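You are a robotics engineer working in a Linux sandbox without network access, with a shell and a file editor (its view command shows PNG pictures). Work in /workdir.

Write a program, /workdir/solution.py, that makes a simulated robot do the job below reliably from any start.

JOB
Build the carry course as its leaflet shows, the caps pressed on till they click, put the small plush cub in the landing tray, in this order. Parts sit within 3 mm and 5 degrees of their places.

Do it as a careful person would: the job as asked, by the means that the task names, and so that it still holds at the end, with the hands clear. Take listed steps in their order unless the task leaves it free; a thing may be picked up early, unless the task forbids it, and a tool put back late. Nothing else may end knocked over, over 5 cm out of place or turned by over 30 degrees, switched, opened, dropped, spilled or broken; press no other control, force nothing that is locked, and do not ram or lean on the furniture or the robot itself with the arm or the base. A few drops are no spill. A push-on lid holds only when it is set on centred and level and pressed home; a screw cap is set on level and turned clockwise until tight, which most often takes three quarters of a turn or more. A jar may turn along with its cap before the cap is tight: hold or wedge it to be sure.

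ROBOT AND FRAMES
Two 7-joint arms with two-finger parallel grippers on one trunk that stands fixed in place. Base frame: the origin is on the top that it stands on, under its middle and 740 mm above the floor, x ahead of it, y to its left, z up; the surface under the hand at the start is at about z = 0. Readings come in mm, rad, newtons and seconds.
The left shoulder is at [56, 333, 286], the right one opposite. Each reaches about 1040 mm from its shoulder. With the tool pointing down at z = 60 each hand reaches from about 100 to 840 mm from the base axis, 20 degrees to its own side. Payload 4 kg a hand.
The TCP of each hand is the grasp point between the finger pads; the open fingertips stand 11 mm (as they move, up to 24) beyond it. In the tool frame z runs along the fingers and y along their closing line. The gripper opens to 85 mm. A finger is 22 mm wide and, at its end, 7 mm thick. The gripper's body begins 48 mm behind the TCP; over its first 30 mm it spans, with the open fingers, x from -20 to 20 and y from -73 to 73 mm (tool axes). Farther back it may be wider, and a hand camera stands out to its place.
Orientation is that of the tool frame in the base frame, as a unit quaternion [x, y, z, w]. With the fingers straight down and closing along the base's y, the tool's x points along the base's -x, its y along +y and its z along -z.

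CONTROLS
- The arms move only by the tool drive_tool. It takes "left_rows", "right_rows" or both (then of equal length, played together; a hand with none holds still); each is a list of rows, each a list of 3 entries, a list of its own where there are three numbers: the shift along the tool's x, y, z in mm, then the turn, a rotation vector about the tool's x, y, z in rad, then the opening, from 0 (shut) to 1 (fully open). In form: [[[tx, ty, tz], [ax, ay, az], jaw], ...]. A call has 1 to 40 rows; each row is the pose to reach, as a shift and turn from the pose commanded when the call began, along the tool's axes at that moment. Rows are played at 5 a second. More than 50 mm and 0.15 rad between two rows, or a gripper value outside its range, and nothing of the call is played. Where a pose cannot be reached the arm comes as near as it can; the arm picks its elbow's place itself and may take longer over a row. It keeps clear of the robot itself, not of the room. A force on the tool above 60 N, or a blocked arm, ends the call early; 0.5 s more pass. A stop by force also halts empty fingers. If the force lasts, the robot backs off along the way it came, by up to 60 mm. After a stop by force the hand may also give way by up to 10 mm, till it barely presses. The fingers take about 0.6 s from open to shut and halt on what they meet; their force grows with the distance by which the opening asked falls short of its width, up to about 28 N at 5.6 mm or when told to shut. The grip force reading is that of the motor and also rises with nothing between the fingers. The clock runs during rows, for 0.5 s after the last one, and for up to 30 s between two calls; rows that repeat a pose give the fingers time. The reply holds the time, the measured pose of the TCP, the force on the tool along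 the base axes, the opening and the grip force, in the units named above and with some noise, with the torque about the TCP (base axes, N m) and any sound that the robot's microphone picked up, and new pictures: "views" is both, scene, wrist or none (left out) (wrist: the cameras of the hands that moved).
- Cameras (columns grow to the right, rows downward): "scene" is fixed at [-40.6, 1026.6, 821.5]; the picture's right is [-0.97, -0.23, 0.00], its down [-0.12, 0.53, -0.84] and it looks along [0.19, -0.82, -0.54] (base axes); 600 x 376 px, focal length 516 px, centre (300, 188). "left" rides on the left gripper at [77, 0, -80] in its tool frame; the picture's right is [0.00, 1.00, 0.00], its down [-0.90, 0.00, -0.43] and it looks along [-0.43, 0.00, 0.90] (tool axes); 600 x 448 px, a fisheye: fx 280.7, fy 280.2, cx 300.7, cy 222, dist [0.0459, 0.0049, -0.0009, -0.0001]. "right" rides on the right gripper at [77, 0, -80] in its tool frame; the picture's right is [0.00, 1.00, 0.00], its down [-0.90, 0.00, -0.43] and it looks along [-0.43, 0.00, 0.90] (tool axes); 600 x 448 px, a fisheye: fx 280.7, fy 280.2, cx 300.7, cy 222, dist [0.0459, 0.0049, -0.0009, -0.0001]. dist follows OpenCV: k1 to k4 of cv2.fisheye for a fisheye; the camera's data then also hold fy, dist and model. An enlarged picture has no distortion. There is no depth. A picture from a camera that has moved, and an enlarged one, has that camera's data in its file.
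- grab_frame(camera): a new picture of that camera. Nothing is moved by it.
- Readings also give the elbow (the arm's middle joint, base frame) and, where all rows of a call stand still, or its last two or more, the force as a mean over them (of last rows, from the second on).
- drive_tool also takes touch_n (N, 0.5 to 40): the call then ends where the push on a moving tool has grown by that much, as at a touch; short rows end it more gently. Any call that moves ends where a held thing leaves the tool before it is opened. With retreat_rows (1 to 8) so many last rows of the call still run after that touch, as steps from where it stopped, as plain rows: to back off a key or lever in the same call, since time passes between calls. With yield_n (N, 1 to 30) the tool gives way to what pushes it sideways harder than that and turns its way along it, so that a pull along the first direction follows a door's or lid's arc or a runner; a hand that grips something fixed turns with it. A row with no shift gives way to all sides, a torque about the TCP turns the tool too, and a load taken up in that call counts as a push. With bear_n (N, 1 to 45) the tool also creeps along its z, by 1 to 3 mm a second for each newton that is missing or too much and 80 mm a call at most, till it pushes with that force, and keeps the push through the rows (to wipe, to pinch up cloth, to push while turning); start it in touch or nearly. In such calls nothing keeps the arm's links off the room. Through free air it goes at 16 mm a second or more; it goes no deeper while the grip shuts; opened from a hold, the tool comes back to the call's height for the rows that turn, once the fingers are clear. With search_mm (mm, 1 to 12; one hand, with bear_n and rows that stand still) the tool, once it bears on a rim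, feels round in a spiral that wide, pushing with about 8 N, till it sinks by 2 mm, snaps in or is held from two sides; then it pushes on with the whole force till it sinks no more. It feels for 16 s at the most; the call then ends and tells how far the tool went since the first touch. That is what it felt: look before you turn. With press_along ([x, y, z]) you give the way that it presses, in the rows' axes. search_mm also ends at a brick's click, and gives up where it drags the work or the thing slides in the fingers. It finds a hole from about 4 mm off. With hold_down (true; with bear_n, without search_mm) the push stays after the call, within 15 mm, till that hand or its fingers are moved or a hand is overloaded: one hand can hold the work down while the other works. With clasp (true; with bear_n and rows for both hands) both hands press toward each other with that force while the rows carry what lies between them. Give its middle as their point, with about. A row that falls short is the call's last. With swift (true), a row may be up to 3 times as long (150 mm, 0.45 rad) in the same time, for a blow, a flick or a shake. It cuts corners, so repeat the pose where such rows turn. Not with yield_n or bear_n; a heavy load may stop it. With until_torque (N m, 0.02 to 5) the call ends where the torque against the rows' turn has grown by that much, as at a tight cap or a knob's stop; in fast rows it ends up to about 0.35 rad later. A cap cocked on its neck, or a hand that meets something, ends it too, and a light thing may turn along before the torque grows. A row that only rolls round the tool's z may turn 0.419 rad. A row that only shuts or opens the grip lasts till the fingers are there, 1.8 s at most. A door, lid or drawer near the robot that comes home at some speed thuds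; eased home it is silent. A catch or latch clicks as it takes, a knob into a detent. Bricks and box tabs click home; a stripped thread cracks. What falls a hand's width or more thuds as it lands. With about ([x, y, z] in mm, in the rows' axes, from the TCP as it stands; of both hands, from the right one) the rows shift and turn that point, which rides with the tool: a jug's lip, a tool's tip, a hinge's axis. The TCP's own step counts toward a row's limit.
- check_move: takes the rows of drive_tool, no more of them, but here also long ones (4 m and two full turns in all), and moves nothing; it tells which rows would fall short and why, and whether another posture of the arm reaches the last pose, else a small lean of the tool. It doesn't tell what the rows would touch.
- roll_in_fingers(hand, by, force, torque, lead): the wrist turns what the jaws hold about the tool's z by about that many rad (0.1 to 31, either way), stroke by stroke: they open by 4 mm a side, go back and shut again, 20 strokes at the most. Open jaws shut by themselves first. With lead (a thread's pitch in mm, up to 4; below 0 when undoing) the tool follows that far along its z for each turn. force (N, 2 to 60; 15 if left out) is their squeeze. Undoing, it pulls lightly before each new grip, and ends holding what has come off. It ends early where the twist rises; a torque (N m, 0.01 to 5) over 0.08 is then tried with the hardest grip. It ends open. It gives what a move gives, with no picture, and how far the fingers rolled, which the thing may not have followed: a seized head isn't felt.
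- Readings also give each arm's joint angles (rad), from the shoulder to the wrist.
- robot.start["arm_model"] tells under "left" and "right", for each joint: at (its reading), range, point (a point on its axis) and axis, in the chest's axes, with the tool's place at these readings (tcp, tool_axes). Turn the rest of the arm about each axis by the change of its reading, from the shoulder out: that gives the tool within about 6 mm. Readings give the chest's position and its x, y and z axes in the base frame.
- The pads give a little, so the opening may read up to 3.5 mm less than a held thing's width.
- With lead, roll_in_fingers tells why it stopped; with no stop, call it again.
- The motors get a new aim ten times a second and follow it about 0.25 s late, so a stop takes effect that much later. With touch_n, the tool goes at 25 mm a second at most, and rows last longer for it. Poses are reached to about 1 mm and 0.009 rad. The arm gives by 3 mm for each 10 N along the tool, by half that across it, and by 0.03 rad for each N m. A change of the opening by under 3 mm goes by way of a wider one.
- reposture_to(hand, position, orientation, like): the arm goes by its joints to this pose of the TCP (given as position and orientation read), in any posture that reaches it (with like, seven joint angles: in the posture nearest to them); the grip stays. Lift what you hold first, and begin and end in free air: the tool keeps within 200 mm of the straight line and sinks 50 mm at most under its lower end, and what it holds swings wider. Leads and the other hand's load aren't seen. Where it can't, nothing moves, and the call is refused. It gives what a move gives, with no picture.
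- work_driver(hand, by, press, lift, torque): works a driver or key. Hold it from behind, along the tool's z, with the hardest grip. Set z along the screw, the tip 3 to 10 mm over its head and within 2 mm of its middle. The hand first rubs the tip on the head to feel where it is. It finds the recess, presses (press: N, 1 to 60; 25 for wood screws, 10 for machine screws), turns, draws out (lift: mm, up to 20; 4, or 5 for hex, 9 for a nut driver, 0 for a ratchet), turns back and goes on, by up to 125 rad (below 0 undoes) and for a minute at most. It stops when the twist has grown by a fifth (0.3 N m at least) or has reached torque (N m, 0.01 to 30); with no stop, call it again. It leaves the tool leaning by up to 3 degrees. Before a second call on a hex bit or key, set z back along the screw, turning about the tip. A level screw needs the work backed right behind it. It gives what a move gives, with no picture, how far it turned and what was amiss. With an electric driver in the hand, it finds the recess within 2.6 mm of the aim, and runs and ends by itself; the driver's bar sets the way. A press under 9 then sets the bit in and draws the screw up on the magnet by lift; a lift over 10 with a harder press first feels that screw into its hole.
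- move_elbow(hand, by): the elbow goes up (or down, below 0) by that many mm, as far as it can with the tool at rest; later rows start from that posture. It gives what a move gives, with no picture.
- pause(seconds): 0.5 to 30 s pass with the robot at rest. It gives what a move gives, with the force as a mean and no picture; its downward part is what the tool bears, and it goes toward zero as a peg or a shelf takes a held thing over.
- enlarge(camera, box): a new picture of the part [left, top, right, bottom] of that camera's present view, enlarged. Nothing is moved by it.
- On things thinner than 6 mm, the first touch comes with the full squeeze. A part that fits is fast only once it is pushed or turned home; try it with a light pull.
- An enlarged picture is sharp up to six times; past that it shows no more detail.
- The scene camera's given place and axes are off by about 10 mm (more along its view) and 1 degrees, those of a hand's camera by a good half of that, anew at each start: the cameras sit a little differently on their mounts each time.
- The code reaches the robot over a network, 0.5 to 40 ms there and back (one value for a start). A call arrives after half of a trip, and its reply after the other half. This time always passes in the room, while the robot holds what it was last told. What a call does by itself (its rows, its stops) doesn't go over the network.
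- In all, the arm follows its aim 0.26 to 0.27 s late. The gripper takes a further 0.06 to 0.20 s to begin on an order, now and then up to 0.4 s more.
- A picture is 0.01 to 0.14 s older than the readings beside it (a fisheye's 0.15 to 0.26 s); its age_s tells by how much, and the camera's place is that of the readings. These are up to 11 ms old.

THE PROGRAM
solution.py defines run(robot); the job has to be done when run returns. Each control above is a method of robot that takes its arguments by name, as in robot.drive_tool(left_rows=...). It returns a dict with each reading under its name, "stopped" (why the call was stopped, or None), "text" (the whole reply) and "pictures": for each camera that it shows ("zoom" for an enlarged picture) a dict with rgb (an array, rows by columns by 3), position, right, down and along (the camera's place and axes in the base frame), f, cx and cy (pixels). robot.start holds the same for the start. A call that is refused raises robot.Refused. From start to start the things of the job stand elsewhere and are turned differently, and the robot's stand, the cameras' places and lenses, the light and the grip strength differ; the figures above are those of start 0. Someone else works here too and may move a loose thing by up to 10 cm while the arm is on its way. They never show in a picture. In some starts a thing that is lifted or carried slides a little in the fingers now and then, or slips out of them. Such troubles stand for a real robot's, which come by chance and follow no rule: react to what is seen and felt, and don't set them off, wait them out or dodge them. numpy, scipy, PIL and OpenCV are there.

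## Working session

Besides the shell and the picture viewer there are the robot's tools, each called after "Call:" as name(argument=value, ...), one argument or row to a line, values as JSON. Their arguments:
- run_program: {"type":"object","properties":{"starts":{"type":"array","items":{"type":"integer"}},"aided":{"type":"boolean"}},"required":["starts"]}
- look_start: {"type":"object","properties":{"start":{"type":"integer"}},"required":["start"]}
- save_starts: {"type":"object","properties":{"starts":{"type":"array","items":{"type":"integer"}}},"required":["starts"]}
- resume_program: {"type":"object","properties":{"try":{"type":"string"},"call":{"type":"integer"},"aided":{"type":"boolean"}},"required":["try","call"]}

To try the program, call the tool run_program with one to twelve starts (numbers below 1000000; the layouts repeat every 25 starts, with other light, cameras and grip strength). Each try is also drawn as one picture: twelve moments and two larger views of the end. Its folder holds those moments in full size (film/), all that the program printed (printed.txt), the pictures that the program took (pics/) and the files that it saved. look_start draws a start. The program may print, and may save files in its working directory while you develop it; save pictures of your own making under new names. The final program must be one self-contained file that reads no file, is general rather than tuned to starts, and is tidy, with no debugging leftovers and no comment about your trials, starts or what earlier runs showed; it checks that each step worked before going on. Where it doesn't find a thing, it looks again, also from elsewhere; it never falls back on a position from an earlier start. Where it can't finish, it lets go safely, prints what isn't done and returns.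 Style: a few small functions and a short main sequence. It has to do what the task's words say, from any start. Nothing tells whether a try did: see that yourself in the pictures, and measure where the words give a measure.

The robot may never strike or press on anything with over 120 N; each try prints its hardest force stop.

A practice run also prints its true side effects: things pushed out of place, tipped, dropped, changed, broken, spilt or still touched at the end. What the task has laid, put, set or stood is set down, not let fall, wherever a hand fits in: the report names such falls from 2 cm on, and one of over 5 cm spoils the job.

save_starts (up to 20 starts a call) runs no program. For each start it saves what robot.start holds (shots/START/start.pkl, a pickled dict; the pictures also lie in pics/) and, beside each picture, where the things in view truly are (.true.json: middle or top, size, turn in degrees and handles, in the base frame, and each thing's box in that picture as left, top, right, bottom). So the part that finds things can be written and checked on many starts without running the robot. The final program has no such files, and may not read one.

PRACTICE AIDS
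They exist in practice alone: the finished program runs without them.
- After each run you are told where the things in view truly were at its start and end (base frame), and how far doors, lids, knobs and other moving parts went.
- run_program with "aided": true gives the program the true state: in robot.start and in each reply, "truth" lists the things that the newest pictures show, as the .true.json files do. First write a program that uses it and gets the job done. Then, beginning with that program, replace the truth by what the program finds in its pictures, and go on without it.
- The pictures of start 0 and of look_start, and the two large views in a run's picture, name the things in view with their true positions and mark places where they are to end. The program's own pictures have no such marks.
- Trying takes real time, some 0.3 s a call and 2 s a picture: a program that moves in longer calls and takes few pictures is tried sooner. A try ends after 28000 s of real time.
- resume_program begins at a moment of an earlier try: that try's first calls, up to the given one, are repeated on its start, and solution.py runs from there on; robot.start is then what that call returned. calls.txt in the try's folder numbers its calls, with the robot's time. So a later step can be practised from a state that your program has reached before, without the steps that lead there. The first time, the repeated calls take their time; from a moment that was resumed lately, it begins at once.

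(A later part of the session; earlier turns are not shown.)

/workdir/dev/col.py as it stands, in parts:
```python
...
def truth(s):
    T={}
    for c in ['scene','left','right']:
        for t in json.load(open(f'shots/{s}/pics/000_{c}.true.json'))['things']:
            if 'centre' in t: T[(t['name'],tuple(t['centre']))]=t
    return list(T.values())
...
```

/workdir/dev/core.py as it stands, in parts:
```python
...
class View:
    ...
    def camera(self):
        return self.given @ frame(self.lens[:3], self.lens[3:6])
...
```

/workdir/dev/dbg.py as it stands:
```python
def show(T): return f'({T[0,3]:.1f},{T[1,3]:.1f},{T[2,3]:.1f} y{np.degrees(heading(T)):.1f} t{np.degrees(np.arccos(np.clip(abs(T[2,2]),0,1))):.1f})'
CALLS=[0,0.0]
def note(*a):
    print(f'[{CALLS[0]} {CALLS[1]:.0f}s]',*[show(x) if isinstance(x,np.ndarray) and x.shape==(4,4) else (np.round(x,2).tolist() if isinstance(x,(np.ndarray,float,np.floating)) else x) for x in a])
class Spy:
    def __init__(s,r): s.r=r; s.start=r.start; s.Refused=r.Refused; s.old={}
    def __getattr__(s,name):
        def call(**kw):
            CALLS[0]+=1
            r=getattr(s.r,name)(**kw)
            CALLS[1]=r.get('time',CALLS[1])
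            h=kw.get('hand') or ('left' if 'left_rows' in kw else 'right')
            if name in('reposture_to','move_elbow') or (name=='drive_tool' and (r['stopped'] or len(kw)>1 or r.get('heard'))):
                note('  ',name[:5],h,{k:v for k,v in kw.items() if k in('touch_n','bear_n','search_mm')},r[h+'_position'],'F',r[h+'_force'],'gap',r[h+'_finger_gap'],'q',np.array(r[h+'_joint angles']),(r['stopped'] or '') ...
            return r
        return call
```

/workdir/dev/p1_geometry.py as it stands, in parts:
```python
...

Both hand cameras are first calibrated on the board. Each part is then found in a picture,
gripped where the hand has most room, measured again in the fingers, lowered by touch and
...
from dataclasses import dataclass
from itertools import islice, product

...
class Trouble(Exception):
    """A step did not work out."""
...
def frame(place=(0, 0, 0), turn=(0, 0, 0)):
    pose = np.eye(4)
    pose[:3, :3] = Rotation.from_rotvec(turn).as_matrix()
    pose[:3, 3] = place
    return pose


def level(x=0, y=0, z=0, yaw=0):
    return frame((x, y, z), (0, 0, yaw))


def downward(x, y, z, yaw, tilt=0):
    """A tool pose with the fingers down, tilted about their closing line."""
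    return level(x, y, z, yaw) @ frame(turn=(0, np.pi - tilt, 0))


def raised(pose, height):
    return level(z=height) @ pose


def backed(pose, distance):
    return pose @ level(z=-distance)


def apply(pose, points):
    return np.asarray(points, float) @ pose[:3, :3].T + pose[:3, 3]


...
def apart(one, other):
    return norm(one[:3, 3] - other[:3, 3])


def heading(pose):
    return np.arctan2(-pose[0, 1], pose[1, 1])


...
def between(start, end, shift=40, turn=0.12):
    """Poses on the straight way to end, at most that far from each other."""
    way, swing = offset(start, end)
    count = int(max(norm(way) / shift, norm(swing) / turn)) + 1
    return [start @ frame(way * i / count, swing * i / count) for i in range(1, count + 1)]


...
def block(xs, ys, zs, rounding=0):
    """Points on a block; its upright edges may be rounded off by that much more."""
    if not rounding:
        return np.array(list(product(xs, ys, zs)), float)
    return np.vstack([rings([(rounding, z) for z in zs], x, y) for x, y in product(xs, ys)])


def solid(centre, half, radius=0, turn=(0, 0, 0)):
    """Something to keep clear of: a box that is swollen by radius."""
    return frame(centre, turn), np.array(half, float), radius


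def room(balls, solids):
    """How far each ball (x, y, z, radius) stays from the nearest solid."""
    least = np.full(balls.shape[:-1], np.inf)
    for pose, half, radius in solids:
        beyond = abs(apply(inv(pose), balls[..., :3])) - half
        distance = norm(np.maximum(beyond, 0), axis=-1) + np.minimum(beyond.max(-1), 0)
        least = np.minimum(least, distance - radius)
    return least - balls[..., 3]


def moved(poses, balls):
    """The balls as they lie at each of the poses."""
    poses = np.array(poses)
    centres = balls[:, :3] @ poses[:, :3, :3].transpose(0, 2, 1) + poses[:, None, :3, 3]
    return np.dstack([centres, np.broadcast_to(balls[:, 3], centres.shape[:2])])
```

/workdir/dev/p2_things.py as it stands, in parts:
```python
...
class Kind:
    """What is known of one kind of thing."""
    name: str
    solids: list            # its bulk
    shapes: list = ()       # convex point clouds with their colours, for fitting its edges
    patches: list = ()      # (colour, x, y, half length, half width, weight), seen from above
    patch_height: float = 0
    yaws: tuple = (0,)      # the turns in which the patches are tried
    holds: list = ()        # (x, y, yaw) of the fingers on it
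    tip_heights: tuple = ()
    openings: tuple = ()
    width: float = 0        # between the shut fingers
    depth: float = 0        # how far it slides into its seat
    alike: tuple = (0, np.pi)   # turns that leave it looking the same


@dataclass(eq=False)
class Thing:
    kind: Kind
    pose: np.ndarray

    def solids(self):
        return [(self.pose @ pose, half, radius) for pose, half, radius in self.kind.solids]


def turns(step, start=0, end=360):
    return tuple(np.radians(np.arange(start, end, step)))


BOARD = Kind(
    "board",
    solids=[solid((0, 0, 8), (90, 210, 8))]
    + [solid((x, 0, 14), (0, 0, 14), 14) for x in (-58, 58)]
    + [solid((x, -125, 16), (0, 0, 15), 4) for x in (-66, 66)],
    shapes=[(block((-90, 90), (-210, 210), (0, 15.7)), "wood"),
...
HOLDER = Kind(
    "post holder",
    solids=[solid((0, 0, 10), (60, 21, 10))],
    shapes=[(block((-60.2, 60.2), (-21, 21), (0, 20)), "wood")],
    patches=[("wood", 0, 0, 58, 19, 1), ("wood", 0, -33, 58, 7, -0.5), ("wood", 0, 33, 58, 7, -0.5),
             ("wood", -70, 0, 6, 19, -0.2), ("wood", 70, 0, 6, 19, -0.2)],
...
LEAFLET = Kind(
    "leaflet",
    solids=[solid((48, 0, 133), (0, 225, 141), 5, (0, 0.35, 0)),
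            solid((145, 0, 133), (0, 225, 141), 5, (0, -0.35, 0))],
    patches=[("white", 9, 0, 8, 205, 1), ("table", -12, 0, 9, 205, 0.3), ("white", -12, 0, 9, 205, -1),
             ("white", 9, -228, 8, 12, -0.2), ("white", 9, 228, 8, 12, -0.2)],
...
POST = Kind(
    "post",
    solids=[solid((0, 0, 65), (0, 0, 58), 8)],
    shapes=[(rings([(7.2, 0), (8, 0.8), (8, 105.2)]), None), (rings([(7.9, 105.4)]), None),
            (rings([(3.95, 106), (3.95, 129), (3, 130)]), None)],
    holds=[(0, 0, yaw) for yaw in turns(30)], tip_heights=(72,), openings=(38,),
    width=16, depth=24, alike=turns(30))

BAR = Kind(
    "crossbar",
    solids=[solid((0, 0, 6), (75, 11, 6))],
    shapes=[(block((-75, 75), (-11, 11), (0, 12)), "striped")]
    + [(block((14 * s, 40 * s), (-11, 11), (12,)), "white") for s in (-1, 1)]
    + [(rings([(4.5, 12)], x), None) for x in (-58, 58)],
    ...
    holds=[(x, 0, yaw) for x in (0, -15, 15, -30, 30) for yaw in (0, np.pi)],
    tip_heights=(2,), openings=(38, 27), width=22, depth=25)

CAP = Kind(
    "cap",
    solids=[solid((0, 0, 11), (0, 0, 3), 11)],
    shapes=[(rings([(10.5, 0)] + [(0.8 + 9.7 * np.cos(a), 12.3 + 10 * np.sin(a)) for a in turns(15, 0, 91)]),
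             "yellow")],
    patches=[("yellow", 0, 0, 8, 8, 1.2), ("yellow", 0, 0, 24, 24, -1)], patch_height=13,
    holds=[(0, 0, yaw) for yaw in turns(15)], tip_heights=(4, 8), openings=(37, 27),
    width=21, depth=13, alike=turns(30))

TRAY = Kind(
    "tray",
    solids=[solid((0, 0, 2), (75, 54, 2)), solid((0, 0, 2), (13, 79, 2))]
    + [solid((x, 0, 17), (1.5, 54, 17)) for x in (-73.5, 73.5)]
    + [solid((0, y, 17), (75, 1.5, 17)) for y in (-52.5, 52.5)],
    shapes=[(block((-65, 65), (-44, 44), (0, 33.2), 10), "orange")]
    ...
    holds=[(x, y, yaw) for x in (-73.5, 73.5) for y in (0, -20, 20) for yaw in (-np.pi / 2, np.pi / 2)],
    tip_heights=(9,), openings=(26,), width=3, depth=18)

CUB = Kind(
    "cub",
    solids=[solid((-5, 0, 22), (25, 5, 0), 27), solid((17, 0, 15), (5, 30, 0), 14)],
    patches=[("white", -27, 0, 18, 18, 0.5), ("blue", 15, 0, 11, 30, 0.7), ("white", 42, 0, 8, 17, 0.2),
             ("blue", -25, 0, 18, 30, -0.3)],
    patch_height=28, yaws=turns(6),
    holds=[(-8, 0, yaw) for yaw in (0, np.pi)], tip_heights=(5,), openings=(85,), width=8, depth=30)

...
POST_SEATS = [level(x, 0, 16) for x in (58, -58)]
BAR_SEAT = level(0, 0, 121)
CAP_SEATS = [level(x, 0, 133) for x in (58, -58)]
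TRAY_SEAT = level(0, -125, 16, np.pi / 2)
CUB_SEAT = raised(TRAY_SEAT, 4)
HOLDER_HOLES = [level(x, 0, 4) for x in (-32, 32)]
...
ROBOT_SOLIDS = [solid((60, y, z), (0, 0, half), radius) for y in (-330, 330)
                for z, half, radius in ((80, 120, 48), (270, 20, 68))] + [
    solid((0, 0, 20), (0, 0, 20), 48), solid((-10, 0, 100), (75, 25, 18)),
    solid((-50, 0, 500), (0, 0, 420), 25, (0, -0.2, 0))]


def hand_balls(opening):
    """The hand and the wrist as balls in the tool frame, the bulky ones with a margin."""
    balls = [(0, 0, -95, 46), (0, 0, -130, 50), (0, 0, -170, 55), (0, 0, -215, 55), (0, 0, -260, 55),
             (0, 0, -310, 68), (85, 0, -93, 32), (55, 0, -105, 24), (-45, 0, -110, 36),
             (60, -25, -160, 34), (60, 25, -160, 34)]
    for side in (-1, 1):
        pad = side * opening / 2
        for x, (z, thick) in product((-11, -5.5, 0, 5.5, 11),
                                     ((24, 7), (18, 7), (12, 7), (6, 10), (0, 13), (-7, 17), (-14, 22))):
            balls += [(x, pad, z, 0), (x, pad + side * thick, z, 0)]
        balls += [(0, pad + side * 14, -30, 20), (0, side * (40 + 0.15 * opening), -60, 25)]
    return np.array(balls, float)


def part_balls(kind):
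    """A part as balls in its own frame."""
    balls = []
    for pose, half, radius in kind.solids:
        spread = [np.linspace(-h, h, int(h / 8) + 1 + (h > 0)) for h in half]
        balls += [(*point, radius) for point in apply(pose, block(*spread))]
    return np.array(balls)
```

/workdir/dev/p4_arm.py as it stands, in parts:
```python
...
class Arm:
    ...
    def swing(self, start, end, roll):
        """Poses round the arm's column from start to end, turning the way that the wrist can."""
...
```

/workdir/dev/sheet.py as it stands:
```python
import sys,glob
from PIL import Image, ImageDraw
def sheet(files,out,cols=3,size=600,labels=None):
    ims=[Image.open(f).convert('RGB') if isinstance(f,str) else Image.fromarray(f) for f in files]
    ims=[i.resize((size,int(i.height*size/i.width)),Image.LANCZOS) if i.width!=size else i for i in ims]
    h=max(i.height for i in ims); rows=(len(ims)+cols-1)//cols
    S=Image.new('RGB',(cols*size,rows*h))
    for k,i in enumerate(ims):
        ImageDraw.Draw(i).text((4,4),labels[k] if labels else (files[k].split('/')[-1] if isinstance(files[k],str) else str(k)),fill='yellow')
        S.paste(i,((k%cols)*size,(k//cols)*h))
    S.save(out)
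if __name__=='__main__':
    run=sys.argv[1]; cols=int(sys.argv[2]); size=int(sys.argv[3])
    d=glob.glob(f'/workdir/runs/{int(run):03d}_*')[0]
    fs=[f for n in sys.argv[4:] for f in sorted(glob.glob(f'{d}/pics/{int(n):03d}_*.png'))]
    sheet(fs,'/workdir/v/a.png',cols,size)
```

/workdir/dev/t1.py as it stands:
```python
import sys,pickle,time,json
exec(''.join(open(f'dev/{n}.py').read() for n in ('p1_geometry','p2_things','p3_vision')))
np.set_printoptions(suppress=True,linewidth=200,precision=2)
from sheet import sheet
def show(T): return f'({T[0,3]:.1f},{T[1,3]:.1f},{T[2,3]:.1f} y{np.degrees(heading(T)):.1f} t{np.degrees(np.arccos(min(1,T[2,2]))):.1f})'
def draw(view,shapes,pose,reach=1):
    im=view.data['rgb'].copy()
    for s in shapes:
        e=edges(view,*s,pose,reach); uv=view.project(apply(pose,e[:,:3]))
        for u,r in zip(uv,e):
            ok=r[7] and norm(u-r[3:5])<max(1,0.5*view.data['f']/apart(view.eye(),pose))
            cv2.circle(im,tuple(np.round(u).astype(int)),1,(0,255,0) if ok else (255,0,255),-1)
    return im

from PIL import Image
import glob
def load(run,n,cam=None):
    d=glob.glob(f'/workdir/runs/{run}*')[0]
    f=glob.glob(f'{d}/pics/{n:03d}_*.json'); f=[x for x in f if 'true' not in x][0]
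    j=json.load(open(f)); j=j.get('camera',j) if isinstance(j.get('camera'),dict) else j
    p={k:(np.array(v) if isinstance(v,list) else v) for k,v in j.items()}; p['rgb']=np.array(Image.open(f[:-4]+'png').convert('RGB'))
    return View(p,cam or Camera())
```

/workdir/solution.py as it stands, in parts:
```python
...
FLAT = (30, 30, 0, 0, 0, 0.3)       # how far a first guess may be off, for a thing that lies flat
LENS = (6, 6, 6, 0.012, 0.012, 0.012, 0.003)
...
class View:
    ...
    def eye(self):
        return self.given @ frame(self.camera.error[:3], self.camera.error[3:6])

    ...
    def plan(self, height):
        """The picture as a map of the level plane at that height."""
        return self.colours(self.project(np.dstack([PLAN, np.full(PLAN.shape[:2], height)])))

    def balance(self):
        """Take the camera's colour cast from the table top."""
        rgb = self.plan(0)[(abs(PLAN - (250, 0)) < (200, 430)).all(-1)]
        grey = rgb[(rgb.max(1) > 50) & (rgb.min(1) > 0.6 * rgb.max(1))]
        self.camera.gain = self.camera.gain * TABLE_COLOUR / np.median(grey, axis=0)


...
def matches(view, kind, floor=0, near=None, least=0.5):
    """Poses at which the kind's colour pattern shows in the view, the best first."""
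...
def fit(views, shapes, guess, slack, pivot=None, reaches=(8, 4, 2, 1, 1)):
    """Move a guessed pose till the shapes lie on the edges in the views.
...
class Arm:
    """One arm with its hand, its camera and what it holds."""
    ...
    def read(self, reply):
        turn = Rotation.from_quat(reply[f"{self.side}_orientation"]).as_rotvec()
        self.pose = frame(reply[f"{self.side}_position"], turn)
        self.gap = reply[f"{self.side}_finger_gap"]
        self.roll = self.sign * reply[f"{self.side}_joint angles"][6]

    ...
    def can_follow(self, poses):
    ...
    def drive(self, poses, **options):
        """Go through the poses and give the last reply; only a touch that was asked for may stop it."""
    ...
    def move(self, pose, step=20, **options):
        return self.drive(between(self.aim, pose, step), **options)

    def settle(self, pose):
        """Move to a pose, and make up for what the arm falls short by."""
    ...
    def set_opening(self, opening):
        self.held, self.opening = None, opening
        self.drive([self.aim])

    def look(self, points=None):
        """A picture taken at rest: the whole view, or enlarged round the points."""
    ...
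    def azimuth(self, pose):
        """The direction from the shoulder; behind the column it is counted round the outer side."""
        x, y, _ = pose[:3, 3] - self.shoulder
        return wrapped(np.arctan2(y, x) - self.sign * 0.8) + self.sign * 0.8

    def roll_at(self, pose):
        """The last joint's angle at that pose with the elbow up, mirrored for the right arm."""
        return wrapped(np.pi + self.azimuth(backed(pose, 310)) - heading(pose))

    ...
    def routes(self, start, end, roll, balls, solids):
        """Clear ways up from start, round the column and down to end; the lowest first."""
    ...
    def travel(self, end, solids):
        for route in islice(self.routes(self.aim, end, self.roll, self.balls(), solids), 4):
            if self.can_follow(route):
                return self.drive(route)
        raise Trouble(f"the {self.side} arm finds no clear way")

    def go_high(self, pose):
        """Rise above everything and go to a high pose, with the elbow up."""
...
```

View /workdir/v/a.png

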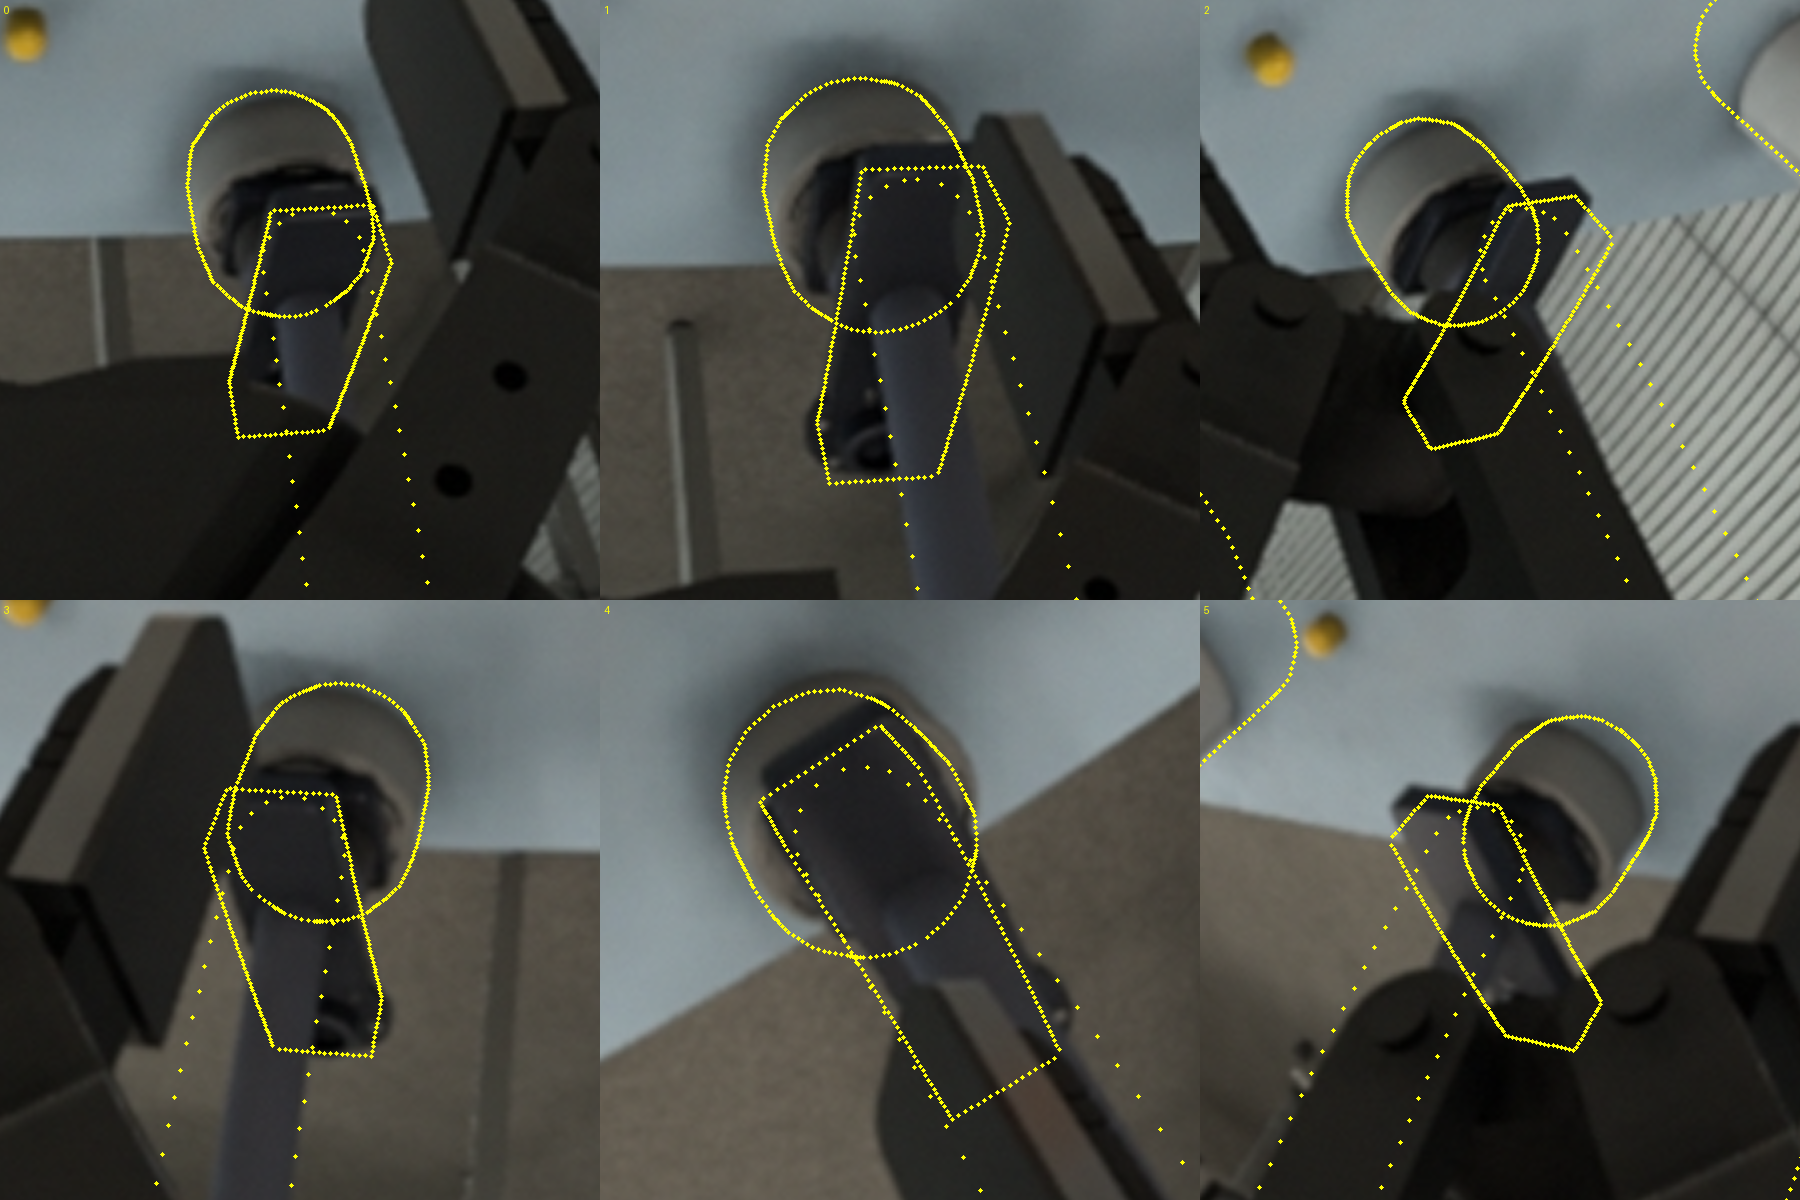

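```bash
cd /workdir && python3 - <<'E'
def edit(f,pairs):
    s=open(f).read()
    for a,b in pairs:
        assert a in s,a
        s=s.replace(a,b)
    open(f,'w').write(s)
edit('dev/p1_geometry.py',[('''    """How far each ball (x, y, z, radius) stays from the nearest solid."""
    least = np.full(balls.shape[:-1], np.inf)
    for pose, half, radius in solids:
        beyond = abs(apply(inv(pose), balls[..., :3])) - half
        distance = norm(np.maximum(beyond, 0), axis=-1) + np.minimum(beyond.max(-1), 0)
        least = np.minimum(least, distance - radius)
    return least - balls[..., 3]
''','''    """How far the balls (x, y, z, radius) stay from each of the solids."""
    least = []
    for pose, half, radius in solids:
        beyond = abs(apply(inv(pose), balls[..., :3])) - half
        distance = norm(np.maximum(beyond, 0), axis=-1) + np.minimum(beyond.max(-1), 0)
        least.append((distance - balls[..., 3]).min() - radius)
    return np.array(least)
''')])
edit('dev/p2_things.py',[('''    solid((0, 0, 20), (0, 0, 20), 48), solid((-10, 0, 100), (75, 25, 18)),
    solid((-50, 0, 500), (0, 0, 420), 25, (0, -0.2, 0))]
''','''    solid((0, 0, 20), (0, 0, 20), 52), solid((-5, 0, 95), (78, 26, 16)),
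    solid((-75, 0, 500), (0, 0, 420), 25, (0, -0.2, 0))]
TABLE_TOP = solid((0, 0, 0), (2000, 2000, 14))      # as high as a book on it
'''),
('''def part_balls(kind):
    """A part as balls in its own frame."""
    balls = []
    for pose, half, radius in kind.solids:
        spread = [np.linspace(-h, h, int(h / 8) + 1 + (h > 0)) for h in half]
        balls += [(*point, radius) for point in apply(pose, block(*spread))]
    return np.array(balls)
''','''def loaded_balls(kind, grip):
    """The same for a hand that holds a part."""
    balls = list(hand_balls(kind.width))
    for pose, half, radius in kind.solids:
        spread = [np.linspace(-h, h, int(h / 8) + 1 + (h > 0)) for h in half]
        balls += [(*point, radius) for point in apply(inv(grip) @ pose, block(*spread))]
    return np.array(balls)

'''),
('''    kind: Kind
    pose: np.ndarray
''','''    kind: Kind
    pose: np.ndarray
    seated: bool = False

    def points(self):
        return apply(self.pose, np.vstack([cloud for cloud, _ in self.kind.shapes]))
'''),
('''    alike: tuple = (0, np.pi)   # turns that leave it looking the same
''','''    alike: tuple = (0, np.pi)   # turns that leave it looking the same
    count: int = 1
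'''),
("width=16, depth=24, alike=turns(30))","width=16, depth=24, alike=turns(30), count=2)"),
("width=21, depth=13, alike=turns(30))","width=21, depth=13, alike=turns(30), count=2)"),
("def hand_balls(opening):","@cache\ndef hand_balls(opening):"),
])
edit('dev/p1_geometry.py',[("from itertools","from functools import cache\nfrom itertools")])
E
python3 --version
cat > dev/p5_scene.py <<'E'
# ---------------------------------------------------------------------------- finding things

# High places to look from: side, x, y and heading. The first of each side is its usual one.
LOOKOUTS = [("left", 400, 150, np.pi), ("right", 400, -150, np.pi), ("right", 300, -430, np.pi),
            ("left", 250, 130, np.pi), ("left", 330, 450, np.pi), ("right", 200, 60, 2.5),
            ("left", 60, 640, -1.9), ("left", 480, 330, np.pi), ("right", 480, -330, np.pi)]
HIGH = 350


class Bench:
    """The two arms, and the things that they have seen on the table."""

    def __init__(self, robot):
        self.arms = {side: Arm(robot, side) for side in ("right", "left")}
        self.things = []

    def waiting(self, kind):
        return [thing for thing in self.things if thing.kind is kind and not thing.seated]

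    def solids(self, without=None):
        return ROBOT_SOLIDS + [s for thing in self.things if thing is not without for s in thing.solids()]

    def park(self, arm):
        arm.go_high(downward(290, 480 * arm.sign, HIGH, np.pi))

    def go_to(self, side, x, y, yaw):
        for arm in self.arms.values():
            if arm.side != side:
                self.park(arm)
        self.arms[side].go_high(downward(x, y, HIGH, yaw))
        return self.arms[side]

    def call(self, arm):
        self.go_to(*next(lookout for lookout in LOOKOUTS if lookout[0] == arm.side))

    def floor(self, pose):
        """The height of what lies under a pose: the board or the table."""
        on_board = any((abs(apply(inv(board.pose), pose[:3, 3])[:2]) < (90, 210)).all()
                       for board in self.waiting(BOARD))
        return 16 * on_board

    def hidden(self, view, pose):
        """Whether the leaflet or a seated part stands between the camera and a place."""
        ray = np.linspace((*pose[:2, 3], pose[2, 3] + 15, 4), (*view.eye()[:3, 3], 4), 80)
        screens = [s for thing in self.things if thing.seated or thing.kind is LEAFLET for s in thing.solids()]
        return (room(ray, screens) < 0).any()

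    def sightings(self, view, kind):
        for floor in (0, 16) if kind.holds else (0,):
            for pose in matches(view, kind, floor):
                if kind.holds and (floor != self.floor(pose) or self.hidden(view, pose)):
                    continue
                pose, share = fit([view], kind.shapes, pose, FLAT) if kind.shapes else (pose, 1)
                note("sight", kind.name, pose, share)  #D
                if share > 0.5:
                    yield Thing(kind, pose)

    def notice(self, view, kind):
        """Bring the list of things of one kind up to date with a view."""
        fresh = []
        missing = kind.count - sum(thing.kind is kind and thing.seated for thing in self.things)
        for thing in chain(islice(self.sightings(view, kind), missing), self.waiting(kind)):
            if all(apart(thing.pose, other.pose) > 18 for other in fresh):
                fresh.append(thing)
        self.things = [thing for thing in self.things if thing.kind is not kind or thing.seated] + fresh[:missing]

    def find(self, kind, side="left"):
        """Look from one high place after another till a thing of that kind is known."""
        first = next(lookout for lookout in LOOKOUTS if lookout[0] == side)
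        for lookout in sorted(LOOKOUTS, key=lambda lookout: lookout is not first):
            view = self.go_to(*lookout).look()
            view.balance()
            for other in (LEAFLET, BAR, CAP, TRAY, CUB) if kind.holds else (kind,):
                self.notice(view, other)
            if self.waiting(kind):
                return self.waiting(kind)[0]
        raise Trouble(f"the {kind.name} was not found")


def calibrate(bench, arm):
    """Learn how the hand camera sits, and just where the board is, from three views of it."""
    board = bench.find(BOARD, arm.side)
    if not bench.waiting(LEAFLET):
        bench.find(LEAFLET, arm.side)
    bench.call(arm)
    views = []
    for turn in (-1.4, 0, 1.4):
        arm.travel(downward(*board.pose[:2, 3], 150, arm.azimuth(board.pose) + np.pi + turn), bench.solids())
        views.append(arm.look(apply(board.pose, block((-70, 70), (-70, 70), (16,)))))
    arm.board, share = fit(views, BOARD.shapes, board.pose, FLAT + LENS)
    note("calibrated", arm.side, arm.board, share, (arm.camera.error * [1, 1, 1, 1e3, 1e3, 1e3, 1e3]), arm.camera.gain)  #D
    if share < 0.5:
        raise Trouble(f"the {arm.side} camera could not be calibrated on the board")
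    board.pose = arm.board


# ---------------------------------------------------------------------------- choosing a grip

TILTS = np.radians([0, -12, 12, -24, 24, 34, -36, -46])
LIFT = 45


def hover(kind, pose):
    """Where the hand waits before a grip and after it."""
    return backed(pose, 85 if kind in (POST, CUB) else 60)


def above_seat(kind, pose):
    return raised(pose, kind.depth + 26)


def grips(kind):
    """Tool poses on a part, each with its opening and with how much less well it holds."""
    for (x, y, yaw), tilt, (high, tip), (narrow, opening) in product(
            kind.holds, TILTS, enumerate(kind.tip_heights), enumerate(kind.openings)):
        height = tip + 10 * np.cos(tilt) + 11 * abs(np.sin(tilt))
        cost = 5 * abs(tilt) + 3 * high + 1.5 * narrow + 0.08 * min(abs(x), abs(y) if kind is TRAY else 99)
        yield backed(downward(x, y, height, yaw, tilt), 14), opening, cost


def awkwardness(arm, kind, pose, opening, solids):
    """How tight a pose is for the hand, the arm's reach and its wrist; infinite if it can't be."""
    waiting = hover(kind, pose)
    slack, roll = arm.slack([pose, waiting, raised(pose, 90)]), abs(arm.roll_at(pose))
    if slack < 0 or roll > 2.85:
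        return np.inf
    poses = [pose, *between(pose, waiting, 22), raised(pose, LIFT), raised(pose, 100), raised(waiting, 70)]
    clear = room(moved(poses, hand_balls(opening)), solids)
    if clear.min() < 0.5:
        return np.inf
    return np.maximum(20 / (clear + 1) - 0.6, 0).sum() + 40 / (slack + 10) + 2 * max(roll - 1.8, 0)


def plans(arm, thing, seat, solids):
    """Ways for an arm to take a thing to its seat: (cost, grip, opening, seat pose), the best first."""
    kind, found = thing.kind, []
    picks = [(cost + awkwardness(arm, kind, thing.pose @ grip, opening, solids), grip, opening)
             for grip, opening, cost in grips(kind)]
    for cost, grip, opening in sorted((pick for pick in picks if pick[0] < np.inf), key=lambda pick: pick[0])[:60]:
        ends = [arm.board @ seat @ level(yaw=yaw) for yaw in kind.alike]
        costs = [awkwardness(arm, kind, end @ grip, kind.release, solids) + 0.3 * abs(arm.roll_at(end @ grip))
                 for end in ends]
        if min(costs) < np.inf:
            found.append((cost + min(costs), grip, opening, ends[np.argmin(costs)]))
    return sorted(found, key=lambda plan: plan[0])


def choose(bench, thing, seat):
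    """The best arm, grip, opening and seat pose for which the whole way is clear and in reach."""
    kind, solids = thing.kind, bench.solids(without=thing)
    offers = {arm: plans(arm, thing, seat, solids) for arm in bench.arms.values()}
    note("offers", [(a.side, len(o), round(o[0][0], 1) if o else None) for a, o in offers.items()])  #D
    for arm in sorted((arm for arm in offers if offers[arm]),
                      key=lambda arm: offers[arm][0][0] + 2 * (apart(arm.pose, thing.pose) > 600)):
        bench.call(arm)
        for cost, grip, opening, end in offers[arm][:30]:
            pose = thing.pose @ grip
            there = next(arm.routes(arm.aim, hover(kind, pose), arm.roll, hand_balls(opening), bench.solids()), None)
            carry = next(arm.routes(raised(pose, LIFT), above_seat(kind, end @ grip), arm.roll_at(pose),
                                    loaded_balls(kind, grip), solids), None)
            if there and carry and arm.can_follow(there + [pose] * 2 + carry + [end @ grip]):
                note("chosen", arm.side, cost, pose, end @ grip, opening)  #D
                return arm, grip, opening, end
            note("   no", cost, pose, bool(there), bool(carry))  #D
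    raise Trouble(f"no hand can get at the {kind.name}")


E
cat > dev/p6_job.py <<'E'
# ---------------------------------------------------------------------------- the job

IN_FINGERS = (5, 0.3, 5, 0.02, 0.1, 0.01)       # how far a part may have slid, along and about the tool's axes
STEPS = ([(POST, seat) for seat in POST_SEATS] + [(BAR, BAR_SEAT)] + [(CAP, seat) for seat in CAP_SEATS]
         + [(TRAY, TRAY_SEAT), (CUB, CUB_SEAT)])


def measure(arm, thing, slack, pivot=None):
    """The thing's pose from a close look, or None if it does not show where it is thought to be."""
    kind = thing.kind
    if kind is CUB:
        return next(matches(arm.look(), CUB, thing.pose[2, 3], near=thing.pose), None)
    reaches = (3, 2, 1, 1) if kind is POST else (8, 4, 2, 1, 1)
    pose, share = fit([arm.look(thing.points())], kind.shapes, thing.pose, slack, pivot, reaches)
    note("measure", kind.name, thing.pose, "->", pose, share)  #D
    return pose if share > 0.35 else None


def pick(bench, arm, thing, grip, opening):
    """Go to a thing, make sure that it still lies there, and take it up."""
    kind = thing.kind
    arm.set_opening(opening)
    arm.travel(hover(kind, thing.pose @ grip), bench.solids())
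    found = measure(arm, thing, FLAT)
    if found is None or apart(found, thing.pose) > 15:
        bench.things.remove(thing)
        raise Trouble(f"the {kind.name} is no longer where it was")
    thing.pose = found if len(kind.alike) < 3 else level(*found[:3, 3], heading(thing.pose))
    pose = thing.pose @ grip
    arm.settle(backed(hover(kind, pose), -15))
    reply = arm.move(arm.aim @ level(z=apart(arm.pose, pose)), touch_n=4)
    if reply["stopped"] and apart(arm.pose, pose) > 4:
        raise Trouble(f"the fingers met something on their way to the {kind.name}")
    if kind is not CUB:
        found = measure(arm, thing, FLAT)
        if found is None or apart(found, thing.pose) > 3:
            raise Trouble(f"the {kind.name} is not between the fingers")
        thing.pose = found if len(kind.alike) < 3 else level(*found[:3, 3], heading(thing.pose))
    arm.set_opening(0)
    arm.held, arm.grip = thing, inv(thing.pose) @ arm.pose
    aside = (inv(grip) @ arm.grip)[1, 3]
    arm.grip = arm.grip @ level(y=-aside)
    note("gripped", arm.pose, arm.gap, aside)  #D
    bench.things.remove(thing)
    arm.drive(between(arm.aim, raised(arm.aim, LIFT), 8))


def regauge(arm):
    """Measure how the held part sits in the fingers."""
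    thing = arm.held
    thing.pose = arm.pose @ inv(arm.grip)
    found = measure(arm, thing, IN_FINGERS, arm.pose @ level(z=14))
    if found is not None:
        arm.grip = inv(found) @ arm.pose


def insert(arm, seat):
    """Lower the held part into its seat by touch; if it stays on the rim, measure and feel again."""
    kind = arm.held.kind
    for attempt in range(5):
        regauge(arm)
        pose = seat @ arm.grip
        arm.settle(raised(pose, kind.depth + 4))
        note("entry", pose, arm.pose)  #D
        heard = arm.move(raised(arm.aim, -kind.depth - 8), touch_n=3).get("heard")
        if arm.pose[2, 3] > pose[2, 3] + 4 and attempt:
            heard = arm.drive([arm.aim] * 3, bear_n=10, search_mm=3).get("heard")
        if kind is CAP and not heard and arm.pose[2, 3] < pose[2, 3] + 6:
            heard = arm.move(raised(arm.aim, -12), 4, touch_n=25).get("heard")
        if heard if kind is CAP else arm.pose[2, 3] < pose[2, 3] + 3:
            return
        arm.move(raised(pose, kind.depth + 12), 8)
    raise Trouble(f"the {kind.name} does not go into its place")


def lay_down(arm, seat):
    """Lower the soft cub till the tray bears it."""
    arm.settle(raised(seat @ arm.grip, CUB.depth + 15))
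    arm.move(raised(seat @ arm.grip, -2), touch_n=7)


def place(bench, arm, seat):
    """Carry the held thing to its seat, put it in, let go and see that it sits there."""
    thing, kind = arm.held, arm.held.kind
    arm.travel(above_seat(kind, seat @ arm.grip), bench.solids())
    (lay_down if kind is CUB else insert)(arm, seat)
    arm.set_opening(kind.release)
    arm.move(hover(kind, arm.aim), 12)
    thing.pose = seat
    found = measure(arm, thing, (2, 2, 3, 0.03, 0.03, 0.03) if len(kind.alike) < 3 else (0.5, 0.5, 3, 0, 0, 0))
    note("seated", found)  #D
    if found is None or apart(found, seat) > (20 if kind is CUB else 3):
        raise Trouble(f"the {kind.name} does not sit in its place")
    thing.seated = True
    bench.things.append(thing)


def install(bench, kind, seat):
    """Get one thing into its seat, beginning anew when something goes wrong."""
    for _ in range(5):
        thing = bench.find(kind, "right" if kind is TRAY else "left")
        arm, grip, opening, end = choose(bench, thing, seat)
        try:
            pick(bench, arm, thing, grip, opening)
            return place(bench, arm, end)
        except Trouble as trouble:
            print(f"{trouble}; trying again")
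            if arm.held: raise  #D
            arm.set_opening(opening)
            arm.move(hover(kind, arm.aim))
    raise Trouble(f"the {kind.name} could not be put in its place")


def run(robot):
    robot = Spy(robot)  #D
    bench, done = Bench(robot), 0
    try:
        for arm in bench.arms.values():
            calibrate(bench, arm)
        holder = bench.find(HOLDER)
        bench.things += [Thing(POST, holder.pose @ hole) for hole in HOLDER_HOLES]
        for kind, seat in STEPS:
            install(bench, kind, seat)
            done += 1
        print("The course is built and the cub lies in the tray.")
    except (Trouble, robot.Refused) as trouble:
        print(f"Stopped: {trouble}. Not done:", ", ".join(kind.name for kind, _ in STEPS[done:]))
        return  #D
    for arm in bench.arms.values():
        bench.park(arm)
E
python3 - <<'E'
def edit(f,pairs):
    s=open(f).read()
    for a,b in pairs:
        assert a in s,a
        s=s.replace(a,b)
    open(f,'w').write(s)
edit('/workdir/dev/p2_things.py',[("    width: float = 0        # between the shut fingers\n","    width: float = 0        # between the shut fingers\n    release: float = 0      # the opening that lets it go in its seat\n"),
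("width=16,","width=16, release=36,"),("width=22,","width=22, release=38,"),("width=21,","width=21, release=37,"),("width=3,","width=3, release=24,"),("width=8,","width=8, release=66,")])
edit('/workdir/dev/p1_geometry.py',[("import islice, product","import chain, islice, product")])
E
cat > dev/build.sh <<'E'
#!/bin/bash
# usage: build.sh [final]
cd /workdir
if [ "$1" = final ]; then cat dev/p[1-9]_*.py | grep -v '#D$' > solution.py
else (cat dev/p[1-9]_*.py; echo; cat dev/dbg.py $1) > solution.py; fi
python3 -c "import solution" && wc -l solution.py
E
chmod +x dev/build.sh; dev/build.sh
cat > dev/ed.py <<'E'
def edit(f,*pairs):
    import glob
    f=glob.glob(f'/workdir/dev/{f}*.py')[0]
    s=open(f).read()
    for a,b in zip(pairs[::2],pairs[1::2]):
        assert s.count(a)==1,(s.count(a),a)
        s=s.replace(a,b)
    open(f,'w').write(s)
E
sed -i "s/for n in ('p1_geometry','p2_things','p3_vision')))/for n in ('p1_geometry','p2_things','p3_vision','p4_arm','p5_scene','p6_job','dbg')))/; s/^import sys,pickle,time,json/import sys,pickle,time,json; sys.path.insert(0,'dev')/" dev/t1.py
cat > dev/t4.py <<'E'
exec(open('dev/t1.py').read())
from col import truth
class Fake:
    Refused=ValueError
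    def __init__(s,n): s.start=pickle.load(open(f'shots/{n}/start.pkl','rb'))
def setup(n,robot=None):
    b=Bench(robot or Fake(n)); T=truth(n)
    bx=[t for t in T if 'cub' in t['name']][0]['centre'][0]; B=level(bx,0)
    for a in b.arms.values(): a.board=B
    b.things=[Thing(BOARD,B),Thing(HOLDER,level(bx+80,290,0,np.pi/2)),Thing(CUB,level(bx,125,16,np.pi/2))]
    b.things+=[Thing(POST,b.things[1].pose@h) for h in HOLDER_HOLES]
    for t in T:
        x,y,z=t['centre']; a=np.radians(t.get('yaw',0))
        if 'cap' in t['name']: b.things.append(Thing(CAP,level(x,y)))
        if 'bar' in t['name']: b.things.append(Thing(BAR,level(x,y,0,a+np.pi/2)))
        if 'tray' in t['name']: b.things.append(Thing(TRAY,level(x,y,0,a)))
        if 'leaf' in t['name']: b.things.append(Thing(LEAFLET,level(x,y,0,a+np.pi/2)@level(-96)))
    return b
if __name__=='__main__':
  for n in map(int,sys.argv[1:]):
    b=setup(n); print('start',n)
    for kind,seat in STEPS:
        th=b.waiting(kind)[0]; sol=b.solids(th); t=time.time(); out=[]
        for a in b.arms.values():
            P=plans(a,th,seat,sol); ok=None
            lo=next(l for l in LOOKOUTS if l[0]==a.side); S=downward(*lo[1:3],HIGH,lo[3])
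            for i,(c,g,o,e) in enumerate(P[:30]):
                p=th.pose@g
                r1=next(a.routes(S,hover(kind,p),a.roll_at(S),hand_balls(o),b.solids()),None)
                r2=next(a.routes(raised(p,LIFT),above_seat(kind,e@g),a.roll_at(p),loaded_balls(kind,g),sol),None)
                if r1 and r2: ok=f'{a.side[0]}{i} {c:.1f} {show(p)} o{o} h{max(q[2,3] for q in r2):.0f}'; break
            out.append(ok or f'{a.side[0]} none/{len(P)}')
        print('  ',kind.name,' | '.join(out),f'{time.time()-t:.0f}s')
        th.pose=a.board@seat; th.seated=True
E
python3 dev/t4.py 0 9
```

```text
Python 3.13.15
936 solution.py
start 0
   post r0 1.8 (398.5,255.5,101.8 y-120.0 t168.0) o38 h164 | l0 0.6 (400.0,258.0,100.0 y90.0 t180.0) o38 h162 13s
   post r0 2.7 (398.5,319.5,101.8 y-120.0 t168.0) o38 h216 | l0 0.6 (400.0,322.0,100.0 y180.0 t180.0) o38 h215 10s
   crossbar r0 0.6 (83.0,141.0,26.0 y-31.0 t180.0) o38 h198 | l0 3.3 (87.9,138.1,28.4 y149.0 t156.0) o38 h213 3s
   cap r0 4.6 (295.5,320.5,29.8 y-120.0 t168.0) o37 h214 | l0 4.7 (299.9,323.0,29.8 y180.0 t168.0) o37 h214 15s
   cap r0 5.9 (449.0,68.0,28.0 y-30.0 t180.0) o37 h213 | l0 6.3 (449.0,68.0,28.0 y90.0 t180.0) o37 h213 19s
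   tray r0 2.9 (356.2,-389.6,33.0 y-85.0 tnan) o26 h113 | l0 4.8 (209.5,-399.5,34.8 y95.0 t168.0) o26 h114 1s
   cub r0 18.5 (320.0,117.0,45.0 y-90.0 t180.0) o85 h230 | l0 18.0 (320.0,117.0,45.0 y-90.0 t180.0) o85 h230 1s
start 9
   post r0 1.0 (300.0,258.0,100.0 y-90.0 t180.0) o38 h162 | l0 1.3 (300.0,258.0,100.0 y90.0 t180.0) o38 h162 11s
   post r0 2.3 (298.5,319.5,101.8 y-120.0 t168.0) o38 h216 | l0 1.7 (300.0,322.0,100.0 y150.0 t180.0) o38 h180 8s
   crossbar r none/2 | l0 11.5 (346.4,318.7,27.8 y-96.0 t168.0) o27 h200 3s
   cap r0 5.1 (390.0,98.0,28.0 y-30.0 t180.0) o37 h213 | l0 6.0 (387.1,98.0,29.8 y-0.0 t168.0) o37 h214 21s
   cap r none/36 | l none/20 31s
   tray r0 4.7 (324.1,-435.7,34.8 y-107.0 t168.0) o26 h114 | l0 7.1 (325.6,-431.0,35.0 y-107.0 t146.0) o26 h95 2s
   cub r0 19.8 (220.0,117.0,45.0 y-90.0 t180.0) o85 h230 | l0 19.2 (220.0,117.0,45.0 y-90.0 t180.0) o85 h230 0s<string>:5: RuntimeWarning: invalid value encountered in arccos
```

```bash
cd /workdir && python3 - <<'E'
import sys; sys.path.insert(0,'dev')
from ed import edit
edit('p1_','''    least = []
    for pose, half, radius in solids:
        beyond = abs(apply(inv(pose), balls[..., :3])) - half
        distance = norm(np.maximum(beyond, 0), axis=-1) + np.minimum(beyond.max(-1), 0)
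        least.append((distance - balls[..., 3]).min() - radius)
    return np.array(least)
''','''    poses, halves, radii = (np.array(column) for column in zip(*solids))
    balls, inward = balls.reshape(-1, 4).T, inv(poses)[:, :3]
    beyond = abs(inward[..., :3] @ balls[:3] + inward[..., 3:]) - halves[..., None]
    distance = np.sqrt((np.maximum(beyond, 0) ** 2).sum(1)) + np.minimum(beyond.max(1), 0)
    return (distance - balls[3]).min(1) - radii
''','''    pose[:3, :3] = Rotation.from_rotvec(turn).as_matrix()''','''    pose[:3, :3] = cv2.Rodrigues(np.array(turn, float))[0]''')
edit('p2_','''product((-11, -5.5, 0, 5.5, 11),
                                     ((24, 7), (18, 7), (12, 7), (6, 10), (0, 13), (-7, 17), (-14, 22))):''','''product((-11, 0, 11), ((24, 7), (18, 7), (12, 7), (4, 11), (-5, 16), (-14, 22))):''')
edit('p5_','''    poses = [pose, *between(pose, waiting, 22), raised(pose, LIFT), raised(pose, 100), raised(waiting, 70)]''','''    poses = [pose, backed(pose, 15), backed(pose, 35), waiting, raised(pose, LIFT), raised(waiting, 70)]''',
'''        return (room(ray, screens) < 0).any()''','''        return bool(screens) and room(ray, screens).min() < 0''')
s=open('dev/t1.py').read().split('\n'); open('dev/t1.py','w').write('\n'.join(l for l in s if not l.startswith('def show')))
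E
cat > /tmp/a.py <<'E'
exec(open('dev/t4.py').read().split("if __name__")[0])
b=setup(9); a=b.arms['left']; th=b.waiting(CAP)[1]; sol=b.solids(th); kind=CAP
t=time.time(); P=plans(a,th,CAP_SEATS[0],sol); print(time.time()-t)
S=downward(400,150,350,np.pi)
for c,g,o,e in P[:8]:
    p=th.pose@g; h=hover(kind,p); print(round(c,1),show(p),show(h),a.roll_at(p),a.slack([p]),a.slack([h]))
    for H in (150,250,350):
        last=raised(h,H-h[2,3]); ac=a.swing(S,last,a.roll_at(S)); dn=between(last,h)
        print('   ',H,a.slack(ac),a.slack(dn),room(moved(ac,hand_balls(o)),b.solids()).min(),room(moved(ac,hand_balls(o)),b.solids()).argmin(),room(moved(dn,hand_balls(o)),b.solids()).min(),room(moved([h],hand_balls(o)),b.solids()).min())
E
python3 /tmp/a.py
```

```text
0.7951064109802246
5.3 (-28.6,304.0,30.0 y15.0 t34.0) (-61.0,295.3,79.8 y15.0 t34.0) 0.008349299365793428 15.6414825243304 53.47066187720077
    150 72.73212052328529 53.47066187720077 46.05284420367852 3 45.834793442587184 45.834793442587205
    250 121.96283566489393 53.47066187720077 37.466898329460264 3 45.83479344258718 45.834793442587205
    350 187.2272246186809 53.47066187720077 46.340601130392756 3 36.567299768332106 45.834793442587205
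5.6 (-27.8,302.1,30.0 y30.0 t34.0) (-56.8,285.3,79.8 y30.0 t34.0) -0.07473106787059969 14.06566380307521 51.83628336064572
    150 71.19576732926919 51.83628336064572 45.0425942055673 3 45.834793442587184 45.834793442587205
    250 120.63061186125816 51.83628336064572 33.92672990286813 3 43.730830079187996 45.834793442587205
    350 187.24804322702596 51.836283360645666 43.08359326342975 3 32.99560290574907 45.834793442587205
5.7 (-28.8,306.0,30.0 y-0.0 t34.0) (-62.4,306.0,79.8 y-0.0 t34.0) 0.09128627024587566 13.276789808229353 51.01843285463974
    150 70.42733328405882 51.01843285463974 44.53654301014896 3 45.714917071120595 45.83479344258721
    250 119.96487051333116 51.01843285463974 32.79319601707496 3 42.69773477731438 45.83479344258721
    350 187.120503880061 51.01843285463974 42.04442188025416 3 31.851499242324877 45.83479344258721
6.6 (-26.5,300.5,30.0 y45.0 t34.0) (-50.3,276.7,79.8 y45.0 t34.0) -0.1565058786547482 8.587288342898773 46.16146630205378
    150 65.86894928031876 46.16146630205378 41.52392550802665 3 42.72649617390988 45.83479344258721
    250 116.02393721977415 46.16146630205384 27.253467587477616 3 37.67848981193285 45.83479344258721
    350 183.79010145031867 46.16146630205378 36.99394987836925 3 26.256440761584912 45.83479344258721
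6.9 (-28.6,304.0,30.0 y15.0 t34.0) (-61.0,295.3,79.8 y15.0 t34.0) 0.008349299365793428 15.6414825243304 53.47066187720077
    150 72.73212052328529 53.47066187720077 46.05284420367852 3 44.40932904901079 44.4093290490108
    250 121.96283566489393 53.47066187720077 36.81147558837746 3 44.409329049010786 44.4093290490108
    350 187.2272246186809 53.47066187720077 45.736325941345186 3 35.906202666715544 44.4093290490108
6.9 (-28.6,308.0,30.0 y-15.0 t34.0) (-61.0,316.7,79.8 y-15.0 t34.0) 0.17261472270633327 7.028641145036488 44.5490184283301
    150 64.35760409820335 44.5490184283301 40.52091481034205 3 41.73176250160725 44.762011139579315
    250 114.7204857870961 44.5490184283301 25.774928275397357 3 36.347770913173164 44.762011139579315
    350 182.690839111701 44.5490184283301 35.65444320760584 3 24.762011139579315 44.762011139579315
7.1 (-27.8,302.1,30.0 y30.0 t34.0) (-56.8,285.3,79.8 y30.0 t34.0) -0.07473106787059969 14.06566380307521 51.83628336064572
    150 71.19576732926919 51.83628336064572 45.0425942055673 3 44.4093290490108 44.40932904901082
    250 120.63061186125816 51.83628336064572 33.92250343989562 3 43.72697449115718 44.40932904901082
    350 187.24804322702596 51.836283360645666 43.07971520974655 3 32.99133747534516 44.40932904901082
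7.2 (-28.8,306.0,30.0 y-0.0 t34.0) (-62.4,306.0,79.8 y-0.0 t34.0) 0.09128627024587566 13.276789808229353 51.01843285463974
    150 70.42733328405882 51.01843285463974 44.53654301014896 3 44.40932904901082 44.40932904901082
    250 119.96487051333116 51.01843285463974 32.842790338905715 3 42.74289360870357 44.40932904901082
    350 187.120503880061 51.01843285463974 42.089848700774226 3 31.901561053569154 44.40932904901082
```

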